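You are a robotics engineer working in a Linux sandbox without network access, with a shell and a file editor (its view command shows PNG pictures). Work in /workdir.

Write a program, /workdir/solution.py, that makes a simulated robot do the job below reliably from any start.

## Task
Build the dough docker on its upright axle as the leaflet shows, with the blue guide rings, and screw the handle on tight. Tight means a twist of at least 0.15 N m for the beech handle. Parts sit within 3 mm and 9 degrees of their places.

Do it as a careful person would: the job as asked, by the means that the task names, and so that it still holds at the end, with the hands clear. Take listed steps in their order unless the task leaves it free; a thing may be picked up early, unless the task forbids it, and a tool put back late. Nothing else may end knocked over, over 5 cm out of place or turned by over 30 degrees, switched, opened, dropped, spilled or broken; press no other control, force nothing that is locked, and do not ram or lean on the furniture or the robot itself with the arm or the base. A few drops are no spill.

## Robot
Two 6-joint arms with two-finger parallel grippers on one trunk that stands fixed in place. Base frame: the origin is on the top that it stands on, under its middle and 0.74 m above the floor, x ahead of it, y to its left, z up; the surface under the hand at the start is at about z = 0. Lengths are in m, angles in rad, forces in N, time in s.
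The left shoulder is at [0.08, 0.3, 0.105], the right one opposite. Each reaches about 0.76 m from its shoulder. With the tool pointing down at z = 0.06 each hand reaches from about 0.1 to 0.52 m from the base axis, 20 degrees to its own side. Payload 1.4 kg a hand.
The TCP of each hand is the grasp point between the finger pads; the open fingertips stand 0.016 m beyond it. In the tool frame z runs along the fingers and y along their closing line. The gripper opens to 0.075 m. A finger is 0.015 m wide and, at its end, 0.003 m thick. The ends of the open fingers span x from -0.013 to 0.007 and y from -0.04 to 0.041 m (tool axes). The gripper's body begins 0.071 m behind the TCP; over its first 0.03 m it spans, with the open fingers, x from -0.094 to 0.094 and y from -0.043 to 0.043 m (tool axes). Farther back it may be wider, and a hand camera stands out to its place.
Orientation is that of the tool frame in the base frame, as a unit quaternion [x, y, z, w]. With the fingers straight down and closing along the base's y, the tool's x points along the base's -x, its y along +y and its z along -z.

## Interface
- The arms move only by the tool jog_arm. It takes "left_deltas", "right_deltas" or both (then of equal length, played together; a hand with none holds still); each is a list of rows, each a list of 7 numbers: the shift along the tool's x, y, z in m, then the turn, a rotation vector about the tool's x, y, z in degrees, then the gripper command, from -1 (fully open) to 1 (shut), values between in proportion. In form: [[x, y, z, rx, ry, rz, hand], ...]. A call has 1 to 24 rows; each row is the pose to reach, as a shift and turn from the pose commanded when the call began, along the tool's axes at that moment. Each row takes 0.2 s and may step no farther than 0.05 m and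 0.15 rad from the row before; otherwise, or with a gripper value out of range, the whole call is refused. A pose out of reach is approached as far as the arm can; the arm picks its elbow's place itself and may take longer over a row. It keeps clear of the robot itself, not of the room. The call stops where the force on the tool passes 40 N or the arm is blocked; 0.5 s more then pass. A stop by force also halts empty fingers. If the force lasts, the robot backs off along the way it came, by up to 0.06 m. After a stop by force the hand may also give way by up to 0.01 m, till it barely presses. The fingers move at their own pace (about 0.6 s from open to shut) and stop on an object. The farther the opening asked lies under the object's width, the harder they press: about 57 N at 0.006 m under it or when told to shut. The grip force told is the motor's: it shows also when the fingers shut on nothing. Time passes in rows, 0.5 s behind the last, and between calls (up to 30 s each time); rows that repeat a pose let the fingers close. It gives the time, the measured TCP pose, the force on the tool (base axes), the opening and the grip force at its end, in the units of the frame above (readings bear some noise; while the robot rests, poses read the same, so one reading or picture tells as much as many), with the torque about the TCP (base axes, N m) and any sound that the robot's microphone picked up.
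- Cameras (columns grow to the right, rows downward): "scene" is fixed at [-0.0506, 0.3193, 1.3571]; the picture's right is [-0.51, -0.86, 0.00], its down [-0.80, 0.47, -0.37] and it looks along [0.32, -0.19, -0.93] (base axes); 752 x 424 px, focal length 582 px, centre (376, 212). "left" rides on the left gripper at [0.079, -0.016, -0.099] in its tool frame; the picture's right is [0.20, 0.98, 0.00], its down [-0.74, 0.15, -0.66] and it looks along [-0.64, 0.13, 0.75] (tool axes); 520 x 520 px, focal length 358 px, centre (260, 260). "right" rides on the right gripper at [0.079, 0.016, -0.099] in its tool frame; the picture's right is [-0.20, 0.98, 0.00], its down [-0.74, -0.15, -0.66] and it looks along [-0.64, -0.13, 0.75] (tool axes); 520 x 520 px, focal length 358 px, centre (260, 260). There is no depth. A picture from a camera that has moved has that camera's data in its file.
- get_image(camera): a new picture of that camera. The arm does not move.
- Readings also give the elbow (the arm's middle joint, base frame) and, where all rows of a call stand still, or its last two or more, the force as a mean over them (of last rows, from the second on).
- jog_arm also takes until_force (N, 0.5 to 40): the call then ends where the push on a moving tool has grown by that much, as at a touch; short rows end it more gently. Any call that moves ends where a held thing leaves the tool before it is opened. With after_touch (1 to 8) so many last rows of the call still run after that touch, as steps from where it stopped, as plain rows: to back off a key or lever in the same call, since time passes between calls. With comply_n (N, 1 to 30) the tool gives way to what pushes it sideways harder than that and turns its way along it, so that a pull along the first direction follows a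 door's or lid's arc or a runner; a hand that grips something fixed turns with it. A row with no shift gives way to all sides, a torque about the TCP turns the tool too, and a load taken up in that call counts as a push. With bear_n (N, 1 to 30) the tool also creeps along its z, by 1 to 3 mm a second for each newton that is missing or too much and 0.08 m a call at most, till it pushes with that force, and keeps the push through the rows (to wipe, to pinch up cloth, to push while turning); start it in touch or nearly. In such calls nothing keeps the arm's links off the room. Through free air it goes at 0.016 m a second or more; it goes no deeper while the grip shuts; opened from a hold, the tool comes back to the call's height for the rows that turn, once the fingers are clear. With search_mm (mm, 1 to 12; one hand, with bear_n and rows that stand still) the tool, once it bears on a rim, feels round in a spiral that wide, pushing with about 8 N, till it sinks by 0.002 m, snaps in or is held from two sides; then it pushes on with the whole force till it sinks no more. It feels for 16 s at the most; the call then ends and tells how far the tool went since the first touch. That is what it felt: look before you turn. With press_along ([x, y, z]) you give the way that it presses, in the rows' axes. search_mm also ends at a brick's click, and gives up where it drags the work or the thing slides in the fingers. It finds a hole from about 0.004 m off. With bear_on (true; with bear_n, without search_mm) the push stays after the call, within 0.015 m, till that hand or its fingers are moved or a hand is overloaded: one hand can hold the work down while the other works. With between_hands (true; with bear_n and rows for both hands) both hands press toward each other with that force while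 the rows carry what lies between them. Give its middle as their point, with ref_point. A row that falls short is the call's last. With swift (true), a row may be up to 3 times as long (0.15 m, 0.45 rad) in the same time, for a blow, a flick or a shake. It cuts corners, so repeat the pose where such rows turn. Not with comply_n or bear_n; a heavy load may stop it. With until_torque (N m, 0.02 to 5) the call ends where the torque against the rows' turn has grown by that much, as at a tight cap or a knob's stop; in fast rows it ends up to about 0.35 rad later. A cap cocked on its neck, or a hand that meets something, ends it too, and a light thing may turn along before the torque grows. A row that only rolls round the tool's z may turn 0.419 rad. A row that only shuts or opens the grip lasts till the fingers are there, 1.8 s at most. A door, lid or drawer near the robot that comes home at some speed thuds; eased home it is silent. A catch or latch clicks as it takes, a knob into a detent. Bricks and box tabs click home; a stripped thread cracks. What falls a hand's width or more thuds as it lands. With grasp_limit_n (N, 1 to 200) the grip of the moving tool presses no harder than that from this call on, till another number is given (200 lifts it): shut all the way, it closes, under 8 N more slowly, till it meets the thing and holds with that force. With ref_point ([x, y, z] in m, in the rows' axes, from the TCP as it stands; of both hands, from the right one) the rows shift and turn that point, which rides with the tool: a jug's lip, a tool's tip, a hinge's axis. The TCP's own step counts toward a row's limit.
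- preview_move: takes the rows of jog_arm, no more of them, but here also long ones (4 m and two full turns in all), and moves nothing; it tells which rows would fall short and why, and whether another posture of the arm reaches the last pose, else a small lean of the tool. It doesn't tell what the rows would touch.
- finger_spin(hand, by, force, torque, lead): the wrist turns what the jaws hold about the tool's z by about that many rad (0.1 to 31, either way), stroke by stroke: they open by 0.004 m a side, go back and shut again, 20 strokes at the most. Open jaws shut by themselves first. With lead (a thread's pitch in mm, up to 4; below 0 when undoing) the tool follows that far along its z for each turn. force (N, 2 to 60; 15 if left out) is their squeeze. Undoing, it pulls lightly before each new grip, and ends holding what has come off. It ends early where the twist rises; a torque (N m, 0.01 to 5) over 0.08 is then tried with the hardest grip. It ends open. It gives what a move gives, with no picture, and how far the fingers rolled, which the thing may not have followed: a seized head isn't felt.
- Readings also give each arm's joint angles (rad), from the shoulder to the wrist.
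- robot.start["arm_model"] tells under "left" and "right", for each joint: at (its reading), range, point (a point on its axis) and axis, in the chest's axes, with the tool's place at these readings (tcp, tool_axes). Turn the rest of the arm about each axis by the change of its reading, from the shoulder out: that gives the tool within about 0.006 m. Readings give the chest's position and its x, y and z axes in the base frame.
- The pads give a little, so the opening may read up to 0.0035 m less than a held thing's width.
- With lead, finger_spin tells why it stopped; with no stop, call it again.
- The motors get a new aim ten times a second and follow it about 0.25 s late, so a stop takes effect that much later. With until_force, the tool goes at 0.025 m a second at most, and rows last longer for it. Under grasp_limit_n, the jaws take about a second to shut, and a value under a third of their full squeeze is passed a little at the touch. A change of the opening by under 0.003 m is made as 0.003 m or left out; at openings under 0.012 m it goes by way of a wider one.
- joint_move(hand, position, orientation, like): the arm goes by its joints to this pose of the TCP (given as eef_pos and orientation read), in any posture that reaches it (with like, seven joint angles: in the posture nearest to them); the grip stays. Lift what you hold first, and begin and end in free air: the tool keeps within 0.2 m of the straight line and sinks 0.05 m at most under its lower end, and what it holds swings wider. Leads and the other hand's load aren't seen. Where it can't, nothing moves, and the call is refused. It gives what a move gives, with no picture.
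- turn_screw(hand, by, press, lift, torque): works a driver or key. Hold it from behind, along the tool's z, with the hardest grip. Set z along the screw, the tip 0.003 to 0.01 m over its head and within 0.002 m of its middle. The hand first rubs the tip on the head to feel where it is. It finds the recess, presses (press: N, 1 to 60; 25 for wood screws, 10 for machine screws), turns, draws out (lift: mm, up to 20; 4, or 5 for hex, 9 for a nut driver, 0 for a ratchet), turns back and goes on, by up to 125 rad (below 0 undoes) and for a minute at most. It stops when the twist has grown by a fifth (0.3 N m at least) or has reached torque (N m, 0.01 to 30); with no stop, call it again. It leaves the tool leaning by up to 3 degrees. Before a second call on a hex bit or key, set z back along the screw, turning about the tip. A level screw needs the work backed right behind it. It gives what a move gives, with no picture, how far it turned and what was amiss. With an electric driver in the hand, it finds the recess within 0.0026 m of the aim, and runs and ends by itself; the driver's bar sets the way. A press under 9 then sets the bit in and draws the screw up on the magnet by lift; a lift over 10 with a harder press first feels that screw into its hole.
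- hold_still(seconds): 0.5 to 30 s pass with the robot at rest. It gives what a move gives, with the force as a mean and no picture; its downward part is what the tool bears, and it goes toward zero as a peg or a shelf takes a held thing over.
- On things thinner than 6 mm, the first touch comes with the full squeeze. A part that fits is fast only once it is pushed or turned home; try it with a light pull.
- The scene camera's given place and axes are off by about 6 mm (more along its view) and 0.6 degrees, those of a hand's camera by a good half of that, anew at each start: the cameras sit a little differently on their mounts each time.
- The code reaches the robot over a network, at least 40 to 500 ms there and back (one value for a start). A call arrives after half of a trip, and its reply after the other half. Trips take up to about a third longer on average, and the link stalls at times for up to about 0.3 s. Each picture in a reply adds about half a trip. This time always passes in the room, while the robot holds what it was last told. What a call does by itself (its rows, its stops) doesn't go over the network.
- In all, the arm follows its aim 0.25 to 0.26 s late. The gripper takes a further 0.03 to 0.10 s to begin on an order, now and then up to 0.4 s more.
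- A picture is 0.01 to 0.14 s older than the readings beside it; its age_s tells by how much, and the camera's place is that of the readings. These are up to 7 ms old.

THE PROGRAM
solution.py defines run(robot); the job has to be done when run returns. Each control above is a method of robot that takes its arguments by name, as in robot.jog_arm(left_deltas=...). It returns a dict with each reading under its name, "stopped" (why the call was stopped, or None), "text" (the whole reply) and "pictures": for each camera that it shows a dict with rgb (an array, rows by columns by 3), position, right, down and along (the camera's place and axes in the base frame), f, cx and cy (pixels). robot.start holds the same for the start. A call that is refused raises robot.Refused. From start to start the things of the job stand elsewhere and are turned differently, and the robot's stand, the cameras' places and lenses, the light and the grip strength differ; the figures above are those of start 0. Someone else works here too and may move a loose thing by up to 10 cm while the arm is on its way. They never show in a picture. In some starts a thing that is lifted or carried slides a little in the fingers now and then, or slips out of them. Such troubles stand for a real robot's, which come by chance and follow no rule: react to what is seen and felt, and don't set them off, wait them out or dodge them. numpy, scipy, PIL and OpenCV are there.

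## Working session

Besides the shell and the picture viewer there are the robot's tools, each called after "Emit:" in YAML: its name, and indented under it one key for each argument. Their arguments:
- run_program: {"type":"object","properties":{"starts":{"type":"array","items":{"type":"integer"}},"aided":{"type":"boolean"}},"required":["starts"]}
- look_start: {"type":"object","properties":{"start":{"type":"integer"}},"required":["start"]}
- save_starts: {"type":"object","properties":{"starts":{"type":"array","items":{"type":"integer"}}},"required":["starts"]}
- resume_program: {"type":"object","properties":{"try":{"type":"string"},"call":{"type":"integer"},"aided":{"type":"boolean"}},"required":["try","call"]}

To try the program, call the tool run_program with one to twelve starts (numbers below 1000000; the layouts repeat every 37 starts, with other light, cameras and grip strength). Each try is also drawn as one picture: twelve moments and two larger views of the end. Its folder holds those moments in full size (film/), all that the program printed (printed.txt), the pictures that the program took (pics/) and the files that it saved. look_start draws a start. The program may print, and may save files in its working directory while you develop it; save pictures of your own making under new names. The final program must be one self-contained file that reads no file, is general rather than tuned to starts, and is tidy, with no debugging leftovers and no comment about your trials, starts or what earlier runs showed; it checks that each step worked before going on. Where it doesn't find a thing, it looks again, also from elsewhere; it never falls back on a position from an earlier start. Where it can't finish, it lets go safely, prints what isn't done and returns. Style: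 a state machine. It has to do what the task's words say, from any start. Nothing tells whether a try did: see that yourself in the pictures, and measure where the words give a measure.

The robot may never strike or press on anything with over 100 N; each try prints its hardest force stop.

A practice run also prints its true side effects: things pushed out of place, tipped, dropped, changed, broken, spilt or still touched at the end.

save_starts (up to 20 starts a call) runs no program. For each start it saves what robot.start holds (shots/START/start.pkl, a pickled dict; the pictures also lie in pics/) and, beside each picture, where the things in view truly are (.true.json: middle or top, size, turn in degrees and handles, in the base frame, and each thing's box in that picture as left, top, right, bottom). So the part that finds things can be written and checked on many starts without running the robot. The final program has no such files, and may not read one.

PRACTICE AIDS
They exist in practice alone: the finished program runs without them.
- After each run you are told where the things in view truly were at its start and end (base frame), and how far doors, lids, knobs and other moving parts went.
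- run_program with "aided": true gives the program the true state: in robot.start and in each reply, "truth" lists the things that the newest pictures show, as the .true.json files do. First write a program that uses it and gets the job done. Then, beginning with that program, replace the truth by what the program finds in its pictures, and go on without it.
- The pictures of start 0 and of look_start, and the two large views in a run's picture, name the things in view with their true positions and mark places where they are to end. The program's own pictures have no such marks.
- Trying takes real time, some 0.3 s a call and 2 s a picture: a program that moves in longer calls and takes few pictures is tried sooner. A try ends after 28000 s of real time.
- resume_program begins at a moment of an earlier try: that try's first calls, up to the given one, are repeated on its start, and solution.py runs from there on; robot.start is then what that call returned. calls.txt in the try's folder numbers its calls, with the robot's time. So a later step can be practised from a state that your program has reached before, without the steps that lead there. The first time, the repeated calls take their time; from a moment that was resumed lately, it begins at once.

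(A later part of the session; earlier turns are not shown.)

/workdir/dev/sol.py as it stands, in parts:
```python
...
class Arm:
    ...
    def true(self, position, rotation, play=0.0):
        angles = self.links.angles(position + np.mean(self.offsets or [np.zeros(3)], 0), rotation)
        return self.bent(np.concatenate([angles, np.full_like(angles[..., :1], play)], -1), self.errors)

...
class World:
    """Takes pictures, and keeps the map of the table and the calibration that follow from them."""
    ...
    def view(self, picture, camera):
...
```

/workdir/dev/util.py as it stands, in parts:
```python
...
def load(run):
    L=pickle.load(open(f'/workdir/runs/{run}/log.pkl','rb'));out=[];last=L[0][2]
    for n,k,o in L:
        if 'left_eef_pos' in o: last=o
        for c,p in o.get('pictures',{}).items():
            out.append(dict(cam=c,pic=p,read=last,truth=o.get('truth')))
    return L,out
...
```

```bash
cd /workdir/dev; cat src/3_arm.py src/4_world.py; cat build.py debug_tail.py
```

```text
# ---------------------------------------------------------------- cameras and arms

class SceneCamera:
    """The fixed camera; its errors are a small shift and turn."""

    spread = np.array([0.006] * 3 + [0.6 * DEG] * 3)

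    def __init__(self):
        self.errors, self.wood = np.zeros(6), None

    def reading(self, position, axes):
        return np.append(position, rotvec(axes))

    def place(self, readings, errors):
        return readings[:, :3] + errors[:3], rot(errors[3:]) @ rot(readings[:, 3:])


class Linkage:
    """An arm's kinematics in angles of its own: azimuth, three pitches, wrist swing and roll."""

    def __init__(self, model, chest):
        joints = [0, 1, 3, 4, 5, 6]
        points, axes = np.array(model["point"])[joints] + chest, unit(np.array(model["axis"])[joints])
        tcp, tool = np.array(model["tcp"]) + chest, rot(rotvec(np.array(model["tool_axes"]).T))
        wrist = points[5] + axes[5] * ((points[4] - points[5]) @ axes[5])
        self.base = points[0] * [1, 1, 0]
        self.shoulder = np.array([norm(points[1, :2] - self.base[:2]), points[1, 2]])
        self.lengths = norm(np.diff([points[1], points[2], points[3], wrist], axis=0))
        self.wrist = tool.T @ (wrist - tcp)
        angles = self.angles(tcp, tool)
        side = np.cross(UP, heading(angles[0]))
        senses = np.sign((axes * [UP, side, side, side, heading(angles[0]), -tool[:, 2]]).sum(1))
        ranges = np.array(model["range"])[joints] - np.array(model["at"])[joints, None]
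        self.low, self.high = np.sort(angles[:, None] + senses[:, None] * ranges).T

    def angles(self, position, rotation):
        """The angles for a pose, or NaN where it is too far."""
        wrist = position + rotation @ self.wrist - self.base
        turn = azimuth(wrist)
        local = np.swapaxes(rot(turn[..., None] * UP), -1, -2) @ rotation * [-1, 1, -1]
        pitch = np.pi + np.arctan2(local[..., 0, 2], local[..., 2, 2])
        swing, roll = -np.arcsin(np.clip(local[..., 1, 2], -1, 1)), np.arctan2(local[..., 1, 0], local[..., 1, 1])
        upper, fore, hand = self.lengths
        out = norm(wrist[..., :2]) - self.shoulder[0] - hand * np.sin(pitch)
        up = wrist[..., 2] - self.shoulder[1] - hand * np.cos(pitch)
        cosine = (out ** 2 + up ** 2 - upper ** 2 - fore ** 2) / (2 * upper * fore)
        elbow = np.arccos(np.where(abs(cosine) < 1, cosine, np.nan))
        lift = np.arctan2(out, up) - np.arctan2(fore * np.sin(elbow), upper + fore * np.cos(elbow))
        return np.stack([turn, lift, elbow, pitch - lift - elbow, swing, roll], -1)

    def chain(self, angles):
        """The tool's pose, and the shoulder, elbow, forearm's end and wrist."""
        out, pitches = heading(angles[..., 0])[..., None, :], np.cumsum(angles[..., 1:4], -1)[..., None]
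        links = self.lengths[:, None] * (out * np.sin(pitches) + UP * np.cos(pitches))
        shoulder = self.base + out * self.shoulder[0] + UP * self.shoulder[1]
        points = np.cumsum(np.concatenate([shoulder, links], -2), -2)
        euler = np.stack([pitches[..., 2, 0] - np.pi, angles[..., 4], angles[..., 5]], -1)
        rotation = rot(angles[..., :1] * UP) @ Rotation.from_euler("YXZ", euler).as_matrix() * [-1, 1, -1]
        return points[..., 3, :] - rotation @ self.wrist, rotation, points

    def margin(self, angles):
        """How far the angles are from the nearest joint limit or a stretched elbow."""
        room = np.minimum(angles - self.low, self.high - angles).min(-1)
        return np.nan_to_num(np.minimum(room, angles[..., 2] - 0.3), nan=-1.0)


# Spheres (x, y, z, radius) in the tool frame; a finger's y counts from its inner face.
FINGER_SPHERES = np.array([[0.004, 0.001, 0.0135, 0.003], [-0.004, 0.001, 0.013, 0.0035], [-0.003, 0.0, 0.0, 0.008],
                           [-0.01, 0.0, -0.018, 0.014], [-0.013, 0.006, -0.043, 0.02], [-0.05, 0.012, -0.048, 0.017],
                           [-0.08, 0.02, -0.054, 0.014]])
HAND_SPHERES = np.array([[x, y, -0.082, 0.022] for x in (-0.012, -0.045, -0.078) for y in (-0.03, 0.0, 0.03)]
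                        + [[-0.044, 0, -0.12, 0.034], [-0.044, 0, -0.16, 0.034], [0.01, 0, -0.12, 0.01],
                           [0.035, 0, -0.118, 0.01], [0.06, 0, -0.116, 0.012]])
FINGER_HULL = np.array([[-0.046, 0, -0.055], [-0.021, 0, -0.004], [-0.007, 0, 0.016], [0.007, 0, 0.016],
                        [0.007, 0.003, 0.016], [0.007, 0.025, -0.05], [0.007, 0.025, -0.066], [0.007, 0, -0.066]])
# The open fingertips as the left hand's camera sees them from its nominal mount.
FINGERTIP_OUTLINES = [np.array([[114.4, 235.8], [121.6, 228.9], [155.0, 190.4], [161.8, 191.5], [161.1, 217.8], [153.9, 259.4]]),
                      np.array([[342.2, 289.9], [346.8, 249.2], [356.4, 227.2], [363.4, 226.8], [392.8, 273.2]])]
MOUNT = np.array([0.07893, -0.01638, -0.0996])
MOUNT_AXES = np.array([[0.204, 0.979, 0.0], [-0.7385, 0.1538, -0.6565], [-0.6427, 0.1339, 0.7543]]).T


class Arm:
    """One arm with its camera. All poses that go in or out are true ones, not the motors' readings."""

    # Errors: joint offsets, sag, play of the first joint, the foot's shift and tilt, the camera's mount.
    spread = np.array([1.0 * DEG] * 3 + [2.5 * DEG] * 3 + [2 * DEG] * 4 + [0.15 * DEG] + [0.008] * 3
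                      + [0.5 * DEG] * 2 + [0.003] * 3 + [0.35 * DEG] * 3)

    def __init__(self, robot, side):
        self.robot, self.side = robot, side
        self.links = Linkage(robot.start["arm_model"][side], np.array(robot.start["chest position"]))
        self.base = self.links.base
        self.mirror = np.array([1.0, 1.0 if side == "left" else -1.0, 1.0])
        self.mount = MOUNT * self.mirror
        self.mount_axes = rot(rotvec(self.mirror[:, None] * MOUNT_AXES * self.mirror[[1, 0, 2]]))
        self.errors, self.wood, self.fingertips = np.zeros(len(self.spread)), None, None
        self.offsets, self.play, self.read_angles = [], 0.0, None
        self.opening, self.load = OPENING, np.zeros((0, 4))
        self.take(robot.start)
        self.aim, self.trim = self.read, np.zeros(6)

    # -- what the arm and its camera really do

    def take(self, reply):
        self.read = np.array(reply[self.side + "_eef_pos"]), Rotation.from_quat(reply[self.side + "_orientation"]).as_matrix()
        self.force, self.moment = np.array(reply[self.side + "_force"]), np.array(reply[self.side + "_moment"])
        self.width = reply[self.side + "_grip_width"]
        angles = self.links.angles(*self.read)
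        if self.read_angles is not None:
            self.play = float(np.clip(self.play + (angles[0] - self.read_angles[0]) / (0.3 * DEG), -1, 1))
        self.read_angles = angles

    def reading(self, position, axes):
        """The joint angles behind a picture's camera place, which reads a little off the TCP's."""
        rotation = axes @ self.mount_axes.T
        position = position - rotation @ self.mount
        self.offsets.append(position - self.read[0])
        return np.append(self.links.angles(position, rotation), self.play)

    def bent(self, readings, errors):
        """The true tool poses for rows of read angles and play."""
        angles = readings[..., :6].copy()
        position, rotation, points = self.links.chain(angles)
        levers = (position + rotation @ [-0.04, 0, -0.1])[..., None, :] - points
        out = heading(angles[..., 0])[..., None, :]
        sag = np.concatenate([(levers * out).sum(-1)[..., :3], (levers * np.cross(UP, out)).sum(-1)[..., 3:]], -1)
        angles += errors[:6]
        angles[..., 1:5] += errors[6:10] * sag
        angles[..., 0] += errors[10] * readings[..., 6]
        position, rotation, _ = self.links.chain(angles)
        tilt = rot([*errors[14:16], 0])
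        return (position - self.base) @ tilt.T + self.base + errors[11:14], tilt @ rotation

    def camera_in_tool(self, errors):
        return self.mount + errors[16:19], rot(errors[19:22]) @ self.mount_axes

    def place(self, readings, errors):
        position, rotation = self.bent(readings, errors)
        mount, axes = self.camera_in_tool(errors)
        return position + rotation @ mount, rotation @ axes

    def true(self, position, rotation, play=0.0):
        angles = self.links.angles(position + np.mean(self.offsets or [np.zeros(3)], 0), rotation)
        return self.bent(np.concatenate([angles, np.full_like(angles[..., :1], play)], -1), self.errors)

    @property
    def pose(self):
        return self.true(*self.read, self.play)

    def as_read(self, position, rotation):
        """What the motors read at true poses; NaN where these are out of reach."""
        read = position, rotation
        for _ in range(2):
            reachable = np.isfinite(self.links.angles(*read)).all(-1)[..., None]
            usable = np.where(reachable, read[0], self.read[0]), np.where(reachable[..., None], read[1], self.read[1])
            true = self.true(*usable)
            read = usable[0] + position - true[0], rotation @ np.swapaxes(true[1], -1, -2) @ usable[1]
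        return read

    def angles(self, position, rotation):
        return self.links.angles(*self.as_read(position, rotation))

    def spheres(self, angles, opening=None, load=None):
        """Centres and radii of spheres round the hand with its load, and after these round the arm."""
        opening, load = self.opening if opening is None else opening, self.load if load is None else load
        fingers = [(FINGER_SPHERES + [0, opening / 2, 0, 0]) * [1, side, 1, 1] for side in (1, -1)]
        local = np.vstack([load, *fingers, HAND_SPHERES, [*(self.mount * [1.1, 1.1, 1.1]), 0.023]])
        position, rotation = self.bent(np.concatenate([angles, np.zeros_like(angles[..., :1])], -1), self.errors)
        hand = position[..., None, :] + local[:, :3] @ np.swapaxes(rotation, -1, -2)
        points = self.links.chain(angles)[2] + self.errors[11:14]
        shoulder, elbow, end, wrist = np.moveaxis(points, -2, 0)
        motor = wrist + 0.065 * np.cross(wrist - end, np.cross(UP, heading(angles[..., 0]))) / self.links.lengths[2]
        arm = [motor, wrist, end] + [end + (elbow - end) * t for t in (0.25, 0.5, 0.75, 1.0)]
        arm += [elbow + (shoulder - elbow) * t for t in (0.2, 0.4, 0.6, 0.8, 1.0)]
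        radii = np.append(local[:, 3], [0.04, 0.04, 0.045, 0.035, 0.035, 0.04, 0.06, 0.05, 0.04, 0.04, 0.04, 0.05])
        return np.concatenate([hand, np.stack(arm, -2)], -2), radii

    def hide_fingers(self, view):
        position, rotation = self.bent(view.reading, self.errors)
        for side in (1, -1):
            hull = view.project(position + (FINGER_HULL + [0, self.width / 2, 0]) * [1, side, 1] @ rotation.T)
            cv2.fillConvexPoly(view.hidden, cv2.convexHull(np.round(hull).astype(np.int32)), 1)
        view.hidden[405:] = 1
        view.hidden = cv2.dilate(view.hidden, np.ones((5, 5) if self.fingertips is not None else (41, 41), np.uint8))

    def find_fingertips(self, views):
        """Measures where the open fingertips stand in the pictures, which fixes the camera's mount."""
        image = np.percentile([view.rgb[..., 0] for view in views], 75, axis=0).astype(np.float32)
        image = image if self.side == "left" else image[:, ::-1].copy()
        found = []
        for outline, side in zip(FINGERTIP_OUTLINES, (-1, 1)):
            counts = (norm(np.diff(outline, axis=0)) / 2).astype(int)
            pixels = np.vstack([a + (b - a) * (np.arange(n)[:, None] + 0.5) / n for a, b, n in zip(outline, outline[1:], counts)])
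            normals = np.repeat(unit(np.diff(outline, axis=0))[:, ::-1] * [1, -1], counts, 0)
            shifts = grid(np.arange(-26.0, 27), np.arange(-26.0, 27))
            inner, outer = ((pixels + shifts[:, None] + step * normals).astype(int) for step in (-2, 2))
            contrast = np.log((image[outer[..., 1], outer[..., 0]] + 5) / (image[inner[..., 1], inner[..., 0]] + 5))
            shift = shifts[np.tanh(3 * contrast).sum(1).argmax()]
            for reach in (3, 2, 2):
                offsets, strength = find_edges(-image, pixels + shift, normals, reach)
                weighted = normals.T * np.clip(strength, 0.01, 20) / (1 + offsets ** 2)
                shift = shift + np.linalg.solve(weighted @ normals, weighted @ offsets)
            point = np.array([0.003, side * OPENING / 2, 0.012]) * self.mirror
            local = (point - self.mount) @ self.mount_axes
            found.append((point, local[:2] / local[2] + shift * self.mirror[[1, 0]] / views[0].f))
        self.fingertips = [np.array(column) for column in zip(*found)]

    # -- moving

    def send(self, poses, **options):
        """Plays poses, given as the motors read them, one a row. Tells why it was stopped, if it was."""
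        grip = float(np.clip(1 - 2 * self.opening / OPENING, -1, 1))
        for first in range(0, len(poses), 24):
            batch, (position, rotation) = poses[first:first + 24], self.aim
            rows = [[*(rotation.T @ (p - position)).tolist(), *(rotvec(rotation.T @ r) / DEG).tolist(), grip] for p, r in batch]
            reply = self.robot.jog_arm(**{self.side + "_deltas": rows}, **options)
            self.take(reply)
            self.aim = batch[-1]
            if reply["stopped"] or norm(self.aim[0] - self.read[0]) > 0.025:
                self.aim, self.trim = self.read, np.zeros(6)
                dbg("STOPPED", self.side, reply["stopped"], self.force)  #DBG
                return reply["stopped"] or "fell short"
        return None

    def follow(self, poses, step=0.03, turn=0.11, rest=0, **options):
        """Moves through read poses, by at most step and turn a row, and rests some rows at the last."""
        poses = [self.aim, *poses]
        costs = [max(norm(b[0] - a[0]) / step, norm(rotvec(b[1] @ a[1].T)) / turn, 1e-6) for a, b in zip(poses, poses[1:])]
        run, rows = np.append(0, np.cumsum(costs)), []
        for at in np.linspace(0, run[-1], int(np.ceil(run[-1])) + 1)[1:]:
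            index = min(np.searchsorted(run, at), len(costs)) - 1
            (p, r), (next_p, next_r), part = poses[index], poses[index + 1], (at - run[index]) / costs[index]
            rows.append((p + (next_p - p) * part, rot(rotvec(next_r @ r.T) * part) @ r))
        return self.send(rows + rows[-1:] * rest, **options)

    def move(self, *poses, **options):
        """Moves in straight lines through true poses, keeping the trim against the joints' friction."""
        reads = [self.as_read(*pose) for pose in poses]
        return self.follow([(p + self.trim[:3], rot(self.trim[3:]) @ r) for p, r in reads], **options)

    def settle(self, pose, within=0.0008, tries=5, weights=(1, 1, 1), limit=0.008):
        """Trims the aim till the tool has really got to a pose. Tells whether it has."""
        for attempt in range(tries + 1):
            position, rotation = self.pose
            miss, twist = (pose[0] - position) * weights, rotvec(pose[1] @ rotation.T)
            if norm(miss) < within and norm(twist) < 1.5 * DEG:
                return True
            if attempt < tries:
                self.trim = np.clip(self.trim + np.append(0.85 * miss, 0.4 * twist), *np.outer([-1, 1], [limit] * 3 + [0.04] * 3))
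                self.move(pose)
        return False

    def grip(self, opening, **options):
        self.opening = opening
        self.send([self.aim] * 3, **options)


# ---------------------------------------------------------------- what is known of the table

class Thing:
    """A disc on the table."""

    def __init__(self, kind, xy):
        self.kind, self.xy, self.sightings, self.present = kind, xy, [], True

    @property
    def centre(self):
        return np.append(self.xy, DISCS[self.kind].height / 2)


def capsule(points, start, end, radius):
    start, line = np.array(start), np.subtract(end, start)
    along = np.clip((points - start) @ line / (line @ line), 0, 1)
    return norm(points - start - along[..., None] * line) - radius


def column(across, z, top):
    """Distance to something that stands on the table, from the level distance to its side."""
    return np.hypot(np.maximum(across, 0), np.maximum(z - top, 0)) + np.minimum(np.maximum(across, z - top), 0)


def box(x, y, half_x, half_y):
    return column(abs(x) - half_x, abs(y), half_y)


class World:
    """Takes pictures, and keeps the map of the table and the calibration that follow from them."""

    CELL, CORNER, CELLS = 0.01, np.array([-0.2, -0.8]), (100, 180)

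    def __init__(self, robot):
        self.robot, self.scene = robot, SceneCamera()
        self.arms = [Arm(robot, "left"), Arm(robot, "right")]
        self.views, self.things, self.leaflets = [], [], []
        self.stand = self.axle = self.handle = self.clutter = None
        self.axle_top = TIP_Z

    def view(self, picture, camera):
        view = View(picture, camera)
        for arm in self.arms:
            centres, radii = arm.spheres(arm.read_angles)
            if arm is camera:
                arm.hide_fingers(view)
                centres, radii = centres[-5:], radii[-5:]
            view.hide_spheres(centres, radii)
        view.classify()
        return view

    def picture(self, camera):
        name = "scene" if camera is self.scene else camera.side
        return self.view(self.robot.get_image(camera=name)["pictures"][name], camera)

    def look(self, camera):
        """Takes a picture and enters the discs that it shows."""
        view = self.picture(camera)
        self.enter(view)
        return view

    def enter(self, view):
        view.sightings = sight_discs(view)
        self.views.append(view)
        self.assign(view.sightings, 6)

    def assign(self, sightings, gate):
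        """Gives each sighting to the thing that it lies within gate pixels of, or to a new one."""
        for sighting in sightings:
            view = sighting.view
            rivals = [(norm(view.project(thing.centre) - sighting.pixel), index) for index, thing in enumerate(self.things)
                      if thing.present and thing.kind == sighting.kind and all(s.view is not view for s in thing.sightings)]
            miss, index = min(rivals, default=(np.inf, None))
            if miss > (min(gate, 16) if view.camera is self.scene else gate):
                self.things.append(Thing(sighting.kind, view.at_height(sighting.pixel, sighting.z)[:2]))
                index = -1
            self.things[index].sightings.append(sighting)

    def calibrate(self):
        """Sorts all sightings so far into things afresh, with gates that narrow as the cameras agree."""
        sightings = sorted((s for view in self.views for s in view.sightings), key=lambda s: s.distance)
        for gate in (30, 12, 5):
            self.things = []
            self.assign(sightings, gate)
            self.adjust(softness=gate / 5)

    def adjust(self, softness=1.0):
        """Bundle adjustment of the arms' and cameras' errors and the things' places."""
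        things = [thing for thing in self.things if len(thing.sightings) > 1]
        cameras = [*self.arms, self.scene]
        ends = np.cumsum([len(camera.spread) for camera in cameras])
        groups = []
        for camera in cameras:
            seen = [(index, s) for index, thing in enumerate(things) for s in thing.sightings if s.view.camera is camera]
            groups.append([np.array(column) for column in zip(*[
                (index, s.view.reading, s.z, (s.pixel - s.view.centre) / s.view.f, s.distance, s.view.f,
                 0.005 + 0.3 * s.distance / s.view.f / DISCS[s.kind].radius) for index, s in seen])])

        def misses(values):
            *errors, places = np.split(values, ends)
            rows = [values[:ends[-1]]]
            for camera, scaled, group in zip(cameras, errors, groups):
                if group:
                    index, readings, z, flat, distance, f, vagueness = group
                    position, axes = camera.place(readings, scaled * camera.spread)
                    points = np.column_stack([places.reshape(-1, 2)[index] / 100, z])
                    local = np.einsum("ni,nij->nj", points - position, axes)
                    miss = np.column_stack([(local[:, :2] / local[:, 2:] - flat) * f[:, None] / 0.6,
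                                            (norm(local) / distance - 1) / vagueness]) / softness
                    rows.append((miss / (1 + (miss ** 2).sum(1, keepdims=True) / 6) ** 0.42).ravel())
                if camera is not self.scene and camera.fingertips is not None:
                    mount, axes = camera.camera_in_tool(scaled * camera.spread)
                    local = (camera.fingertips[0] - mount) @ axes
                    rows.append((local[:, :2] / local[:, 2:] - camera.fingertips[1]).ravel() / 0.0007)
            return np.concatenate(rows)

        start = np.concatenate([camera.errors / camera.spread for camera in cameras] + [100 * thing.xy for thing in things])
        *errors, places = np.split(least_squares(misses, start, max_nfev=15, ftol=1e-4).x, ends)
        for camera, scaled in zip(cameras, errors):
            camera.errors = scaled * camera.spread
        for view in self.views:
            view.update()
        for thing in self.things:
            first = thing.sightings[0]
            thing.xy = first.view.at_height(first.pixel, first.z)[:2]
        for thing, xy in zip(things, places.reshape(-1, 2) / 100):
            thing.xy = xy

    def find_fixtures(self):
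        """Finds the axle's stand and the leaflets, which stand tall among the parts."""
        places = grid(np.arange(0.1, 0.65, 0.01), np.arange(-0.6, 0.75, 0.01), [0.0])
        place, rating = best_match(self.views, STAND, places, np.array([0.01, 0.01, 0]))
        self.stand = place[:2] if rating > 0.2 else None
        dbg("stand", place, rating)  #DBG
        places = grid(np.arange(0.1, 0.8, 0.025), np.arange(-0.8, 0.8, 0.03), np.arange(-80, 81, 8) * DEG)
        self.leaflets = []
        while len(self.leaflets) < 2:
            place, rating = best_match(self.views, LEAFLET, places, np.array([0.025, 0.03, 8 * DEG]))
            dbg("leaflet", place, rating)  #DBG
            if rating < 0.2:
                break
            self.leaflets.append(place)
            places = places[norm(places[:, :2] - place[:2]) > LEAFLET_WIDTH]

    def find_clutter(self):
        """Maps the distance to the nearest patch that is neither bare table nor a known thing."""
        cells = grid(np.arange(self.CELLS[0]), np.arange(self.CELLS[1])) * self.CELL + self.CORNER
        points, bare, seen = np.column_stack([cells, np.zeros(len(cells))]), 0, 0
        for view in self.views:
            share, visible = view.share("table", points[:, None])
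            weight = visible * np.clip(-unit(points - view.position)[:, 2], 0, 1) ** 2
            bare, seen = bare + share * weight, seen + weight
        free = (bare > 0.3 * seen) & (bare > 0.08)
        known = [(thing.xy, DISCS[thing.kind].span / 2 + 0.025) for thing in self.things] + [(self.stand, 0.11)]
        for xy, radius in known + ([(self.handle[:2], 0.065)] if self.handle is not None else []):
            free |= norm(cells - xy) < radius
        free = cv2.medianBlur(free.reshape(self.CELLS).astype(np.uint8), 3)
        self.clutter = (cv2.distanceTransform(free, cv2.DIST_L2, 5) - 1) * self.CELL

    def distances(self, points, but=()):
        """Distance of points from what stands on the table; 'but' lists what is left out."""
        x, y, z = np.moveaxis(points, -1, 0)
        found = [column(np.hypot(x, y) - 0.048, z, 0.07), column(np.hypot(x, y) - 0.04, z, 0.13),
                 capsule(points, [0, 0, 0.1], [-0.17, 0, 0.55], 0.026)]
        if "table" not in but:
            found.append(z)
        for arm in self.arms:
            found += [column(np.hypot(x - arm.base[0], y - arm.base[1]) - 0.042, z, 0.08),
                      column(box(x - arm.base[0], y - arm.base[1], 0.04, 0.105), z, 0.008)]
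        for leaflet in self.leaflets:
            local = (points - leaflet * [1, 1, 0]) @ rot(leaflet[2] * UP)
            face = local @ unit(np.array([-LEAFLET_HEIGHT, 0, LEAFLET_RUN]))
            block = column(box(local[..., 0] - LEAFLET_DEPTH / 2, local[..., 1], LEAFLET_DEPTH / 2, LEAFLET_WIDTH / 2), z, LEAFLET_HEIGHT)
            found.append(np.maximum(face, block) - 0.004)
        if self.stand is not None:
            across = norm(points[..., :2] - self.stand)
            found += [column(across - 0.039, z, 0.05), column(across - 0.058, z, 0.006)]
            if "axle" not in but:
                found += [column(across - 0.029, z, SHOULDER_Z - 0.01), column(across - HANDLE_RADIUS, z, self.axle_top)]
        for thing in self.things:
            if thing.present and not any(thing is other for other in but):
                found.append(column(norm(points[..., :2] - thing.xy) - DISCS[thing.kind].span / 2, z, DISCS[thing.kind].height))
        if self.handle is not None and "handle" not in but:
            middle, half = np.append(self.handle[:2], HANDLE_RADIUS), 0.026 * heading(self.handle[2])
            found.append(capsule(points, middle - half, middle + half, HANDLE_RADIUS))
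        if self.clutter is not None:
            cell = np.clip(np.round((points[..., :2] - self.CORNER) / self.CELL), 0, np.array(self.CELLS) - 1).astype(int)
            mapped = np.minimum.reduce(found[:3]) > 0.04
            found.append(np.where(mapped, np.maximum(column(self.clutter[cell[..., 0], cell[..., 1]], z, 0.045), 0) + 0.004, 1.0))
        return np.minimum.reduce(found)

    def clearance(self, arm, angles, but=(), **hand):
        """The least gap round an arm at rows of angles; negative where it collides or cannot reach."""
        reachable = arm.links.margin(angles) > 0.02
        gaps = np.full(len(angles), -1.0)
        if reachable.any():
            centres, radii = arm.spheres(angles[reachable], **hand)
            gap = (self.distances(centres[:, :-3], but) - radii[:-3]).min(1)
            other = self.arms[arm is self.arms[0]]
            other_centres, other_radii = other.spheres(other.read_angles)
            apart = norm(centres[:, :, None] - other_centres[-24::2]) - radii[:, None] - other_radii[-24::2] - 0.03
            folded = norm(centres[:, :-12, None] - centres[:, None, -6:]) - radii[:-12, None] - radii[-6:]
            gaps[reachable] = np.minimum.reduce([gap, apart.min((1, 2)), folded.min((1, 2)) + 0.005])
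        return gaps
import glob,sys,re
mode=sys.argv[1] if len(sys.argv)>1 else 'debug'
src=''.join(open(f).read() for f in sorted(glob.glob('/workdir/dev/src/*.py')))
if mode=='final':
    src=''.join(l for l in src.splitlines(True) if not l.rstrip().endswith('#DBG'))
    open('/workdir/solution.py','w').write(src)
else:
    extra=open('/workdir/dev/debug_tail.py').read()
    open('/workdir/dev/sol.py','w').write(src+extra)
    if mode!='lib': open('/workdir/solution.py','w').write(src+extra+''.join(open(f).read() for f in sys.argv[2:]))


import pickle, traceback, time
np.set_printoptions(precision=4, suppress=True, linewidth=200)
_out = []
_log = []
def dbg(*a):
    _out.append('[%d] ' % len(_log) + ' '.join(('%.4f' % x if isinstance(x, float) else str(x)) for x in a))
    if DBG_PRINT: print(_out[-1])
DBG_PRINT = False
class Logged:
    def __init__(s, robot):
        s.r = robot; s.start = robot.start; s.Refused = robot.Refused; _log.clear(); _out.clear(); _log.append(('start', {}, robot.start))
    def __getattr__(s, n):
        f = getattr(s.r, n)
        def g(**k):
            o = f(**k); _log.append((n, k, o))
            if 'sound' in o.get('text', '') or 'heard' in o.get('text', ''): dbg('SOUND', [l for l in o['text'].splitlines() if 'sound' in l or 'heard' in l])
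            return o
        return g
_run = globals().get('run')
def run(robot):
    try:
        (globals().get('experiment') or _run)(Logged(robot))
    except Exception:
        dbg(traceback.format_exc()); print('CRASH', traceback.format_exc()[-400:])
    finally:
        pickle.dump(_log, open('log.pkl', 'wb')); open('out.txt', 'w').write('\n'.join(_out) + '\n')
```

View /workdir/start0/pics/000_scene.png

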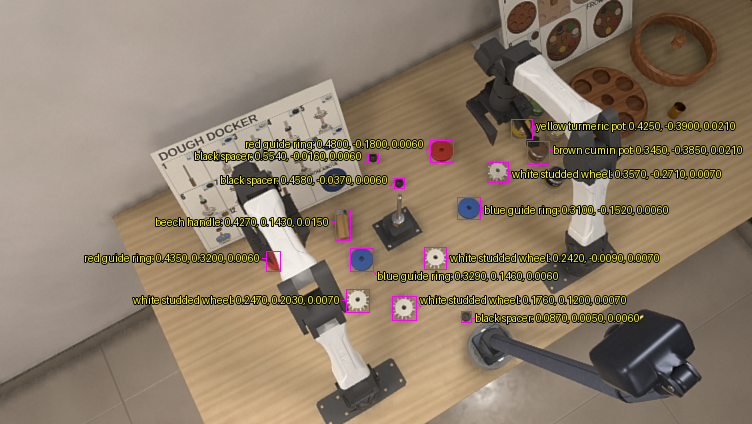

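```bash
cd /workdir/dev; cat t13.py util.py grid.py e4.py; cat ../shots/0/pics/*scene*.true.json | python3 -c "
import json,sys
d=json.load(sys.stdin)
for t in (d if isinstance(d,list) else d.get('things',d)): print(t)
"; ls ../shots/0 ../shots/0/pics ../runs
```

```text
import pickle,time,sol
from sol import *
sol.DBG_PRINT=True
class R: pass
for run in ['006_start0','006_start37','006_start74']:
    L=pickle.load(open(f'../runs/{run}/log.pkl','rb'));r=R();r.start=L[0][2];w=World(r);a=w.arms[0];t=time.time()
    if run=='006_start0':
        for x in w.arms: print(x.links.lengths,x.links.wrist,x.links.low,x.links.high,x.links.chain(x.read_angles)[0]-x.read[0])
    w.enter(w.view(r.start['pictures']['scene'],w.scene))
    for n,k,o in L[1:25]:
        if n=='jog_arm': a.take(o)
        else: w.enter(w.view(o['pictures']['left'],a))
    print('t',time.time()-t,[len(v.sightings) for v in w.views])
    a.find_fingertips(w.views[1:]);w.calibrate();print('t',time.time()-t);print((a.errors/a.spread).round(1),a.errors[16:19]*1e3)
    T=np.array([x['centre'] for x in r.start['truth']])
    for th in w.things:
        e=th.xy-T[norm(T[:,:2]-th.xy).argmin(),:2]
        print((th.kind,len(th.sightings),(e*1e3).round(1).tolist(),round(float(np.mean([norm(s.view.project(th.centre)-s.pixel) for s in th.sightings])),2)),end=' ')
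    print();w.find_fixtures();print('t',time.time()-t)
    print([None if (h:=sight_handle(v,w.stand)) is None else (h*[1e3,1e3,1/DEG]).round(0).tolist() for v in w.views],time.time()-t)
import sys,pickle,numpy as np,cv2,glob,json
sys.path.insert(0,'/workdir/dev')
from kin import *
np.set_printoptions(precision=4,suppress=True,linewidth=200)
def load(run):
    L=pickle.load(open(f'/workdir/runs/{run}/log.pkl','rb'));out=[];last=L[0][2]
    for n,k,o in L:
        if 'left_eef_pos' in o: last=o
        for c,p in o.get('pictures',{}).items():
            out.append(dict(cam=c,pic=p,read=last,truth=o.get('truth')))
    return L,out
def camR(p): return Rot.from_matrix(np.array([p['right'],p['down'],p['along']]).T).as_matrix()
def proj(X,c,R,p):
    v=(np.asarray(X)-c)@R
    return v[...,:2]/v[...,2:]*p['f']+[p['cx'],p['cy']]
import sys,pickle,numpy as np,cv2
# grid.py out.png cols scale files...
out,cols,sc=sys.argv[1],int(sys.argv[2]),float(sys.argv[3])
ims=[]
for f in sys.argv[4:]:
    im=cv2.imread(f);im=cv2.resize(im,None,fx=sc,fy=sc,interpolation=cv2.INTER_AREA if sc<1 else cv2.INTER_CUBIC)
    cv2.putText(im,f.split('/')[-1][:-4],(5,15),0,0.5,(0,255,255),1);ims.append(im)
h=max(i.shape[0] for i in ims);w=max(i.shape[1] for i in ims)
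ims=[cv2.copyMakeBorder(i,0,h-i.shape[0],0,w-i.shape[1],0) for i in ims]
while len(ims)%cols: ims.append(ims[0]*0)
cv2.imwrite(out,np.vstack([np.hstack(ims[i:i+cols]) for i in range(0,len(ims),cols)]))
def main(r):
    a=Arm(r,'left');D=np.radians;out=open('out.txt','w')
    P=np.array([0.40,0.30,0.24]);R=tool(0,D(33))
    a.go([0.38,0.3,0.15],tool(0,D(20)));a.go(P+[0,0,0.03],R);a.go(P,R)
    def e(): return ((a.p-P)*1e3).round(1).tolist()
    s=[e()]
    for i in range(5): a.read(r.hold_still(seconds=1));s.append(e())
    print('hold',s,file=out)
    for ax in range(3):
        s=[]
        for v in list(range(1,7))+list(range(5,-7,-1))+list(range(-5,1)):
            a.go(P+np.eye(3)[ax]*v*1e-3);s.append((v,e()))
        print('axis',ax,s,file=out)
    rng=np.random.default_rng(0)
    for t in range(6):
        a.go(P+rng.normal(size=3)*0.02);a.go(P,R);s=[e()]
        for i in range(6):
            a.go(a.cp+(P-a.p)*0.9,rot(0.7*rotvec(R@a.R.T))@a.cR);s.append(e())
        print('loop',s,file=out)
        s=[];c=a.cp.copy()
        for i in range(1,7):
            a.go(c-[0,0,0.004*i],step=0.002);s.append(e())
        print('  down',s,file=out)
    out.close()
{'name': 'blue guide ring', 'centre': [0.329, 0.146, 0.006], 'size': [0.056, 0.056, 0.011], 'yaw': -178.0, 'tilt': 0, 'foot_top_z': [0.0, 0.011], 'box': [350, 248, 373, 271]}
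{'name': 'white studded wheel', 'centre': [0.357, -0.271, 0.007], 'size': [0.054, 0.054, 0.014], 'yaw': 144.0, 'tilt': 0, 'foot_top_z': [0.0, 0.014], 'box': [487, 162, 508, 182]}
{'name': 'black spacer', 'centre': [0.458, -0.037, 0.006], 'size': [0.024, 0.024, 0.011], 'yaw': 133.0, 'tilt': 0, 'foot_top_z': [0.0, 0.011], 'box': [394, 178, 404, 188]}
{'name': 'white studded wheel', 'centre': [0.176, 0.12, 0.007], 'size': [0.054, 0.054, 0.014], 'yaw': 116.0, 'tilt': 0, 'foot_top_z': [0.0, 0.014], 'box': [392, 296, 416, 320]}
{'name': 'black spacer', 'centre': [0.087, 0.005, 0.006], 'size': [0.024, 0.024, 0.011], 'yaw': 108.0, 'tilt': 0, 'foot_top_z': [0.0, 0.011], 'box': [461, 311, 471, 322]}
{'name': 'white studded wheel', 'centre': [0.247, 0.203, 0.007], 'size': [0.054, 0.054, 0.014], 'yaw': 8.0, 'tilt': 0, 'foot_top_z': [0.0, 0.014], 'box': [346, 289, 369, 312]}
{'name': 'black spacer', 'centre': [0.554, -0.016, 0.006], 'size': [0.024, 0.024, 0.011], 'yaw': 141.0, 'tilt': 0, 'foot_top_z': [0.0, 0.011], 'box': [368, 153, 378, 163]}
{'name': 'white studded wheel', 'centre': [0.242, -0.009, 0.007], 'size': [0.054, 0.054, 0.014], 'yaw': -172.0, 'tilt': 0, 'foot_top_z': [0.0, 0.014], 'box': [424, 247, 446, 269]}
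{'name': 'blue guide ring', 'centre': [0.31, -0.152, 0.006], 'size': [0.056, 0.056, 0.011], 'yaw': -151.0, 'tilt': 0, 'foot_top_z': [0.0, 0.011], 'box': [457, 197, 480, 219]}
{'name': 'brass collar', 'centre': [0.464, 0.229, 0.005], 'size': [0.021, 0.021, 0.01], 'yaw': -63.0, 'tilt': 0, 'foot_top_z': [0.0, 0.01]}
{'name': 'beech handle', 'centre': [0.427, 0.143, 0.015], 'size': [0.03, 0.03, 0.072], 'yaw': 158.0, 'tilt': 91, 'foot_top_z': [-0.001, 0.03], 'box': [335, 209, 350, 240]}
{'name': 'red guide ring', 'centre': [0.435, 0.32, 0.006], 'size': [0.06, 0.06, 0.011], 'yaw': 90.0, 'tilt': 0, 'foot_top_z': [0.0, 0.011], 'box': [266, 251, 280, 271]}
{'name': 'yellow turmeric pot', 'centre': [0.425, -0.39, 0.021], 'size': [0.046, 0.046, 0.042], 'yaw': 0.0, 'tilt': 0, 'foot_top_z': [0.0, 0.042], 'box': [511, 119, 532, 139]}
{'name': 'brown cumin pot', 'centre': [0.345, -0.385, 0.021], 'size': [0.046, 0.046, 0.042], 'yaw': 0.0, 'tilt': 0, 'foot_top_z': [0.0, 0.042], 'box': [527, 141, 549, 164]}
{'name': 'white salt pot', 'centre': [0.505, -0.385, 0.021], 'size': [0.046, 0.046, 0.042], 'yaw': 0.0, 'tilt': 0, 'foot_top_z': [0.0, 0.042]}
{'name': 'red guide ring', 'centre': [0.48, -0.18, 0.006], 'size': [0.06, 0.06, 0.011], 'yaw': 90.0, 'tilt': 0, 'foot_top_z': [0.0, 0.011], 'box': [430, 140, 453, 162]}
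../runs:
002_start1
004_start0
005_start0
006_start0
006_start37
006_start74
007_start0

../shots/0:
pics
start.pkl

../shots/0/pics:
000_left.json
000_left.png
000_left.true.json
000_right.json
000_right.png
000_right.true.json
000_scene.json
000_scene.png
000_scene.true.json
```

```bash
cd /workdir/dev; cat > t14.py <<'EOF'
import pickle,time,sol,json,glob
from sol import *
class R: pass
ims=[]
for n in [0,1,2,5,15,28]:
    r=R();r.start=pickle.load(open(f'../shots/{n}/start.pkl','rb'));w=World(r)
    v=w.view(r.start['pictures']['scene'],w.scene)
    im=np.dstack([v.colours['paper'],v.colours['table'],v.colours['blue']]);im[v.hidden>0]//=3
    ims.append(np.hstack([r.start['pictures']['scene']['rgb'][...,::-1],im]))
cv2.imwrite('a.png',cv2.resize(np.vstack(ims),None,fx=.7,fy=.7,interpolation=cv2.INTER_AREA))
names=set()
for f in glob.glob('../shots/*/pics/*.true.json'):
    d=json.load(open(f))
    for t in (d if isinstance(d,list) else d.get('things',d)): names.add(t['name'])
print(names)
EOF
rm -f a.png; python3 build.py lib; python3 t14.py
```

```text
{'red chilli pot', 'red guide ring', 'dough docker leaflet', 'black spacer', 'spice caddy leaflet', 'round wooden spice caddy', 'black mustard pot', 'beige coriander pot', 'white studded wheel', 'yellow turmeric pot', 'brown cumin pot', 'blue guide ring', 'white salt pot', 'docker axle', 'green fennel pot', 'brass collar', 'beech handle'}
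```

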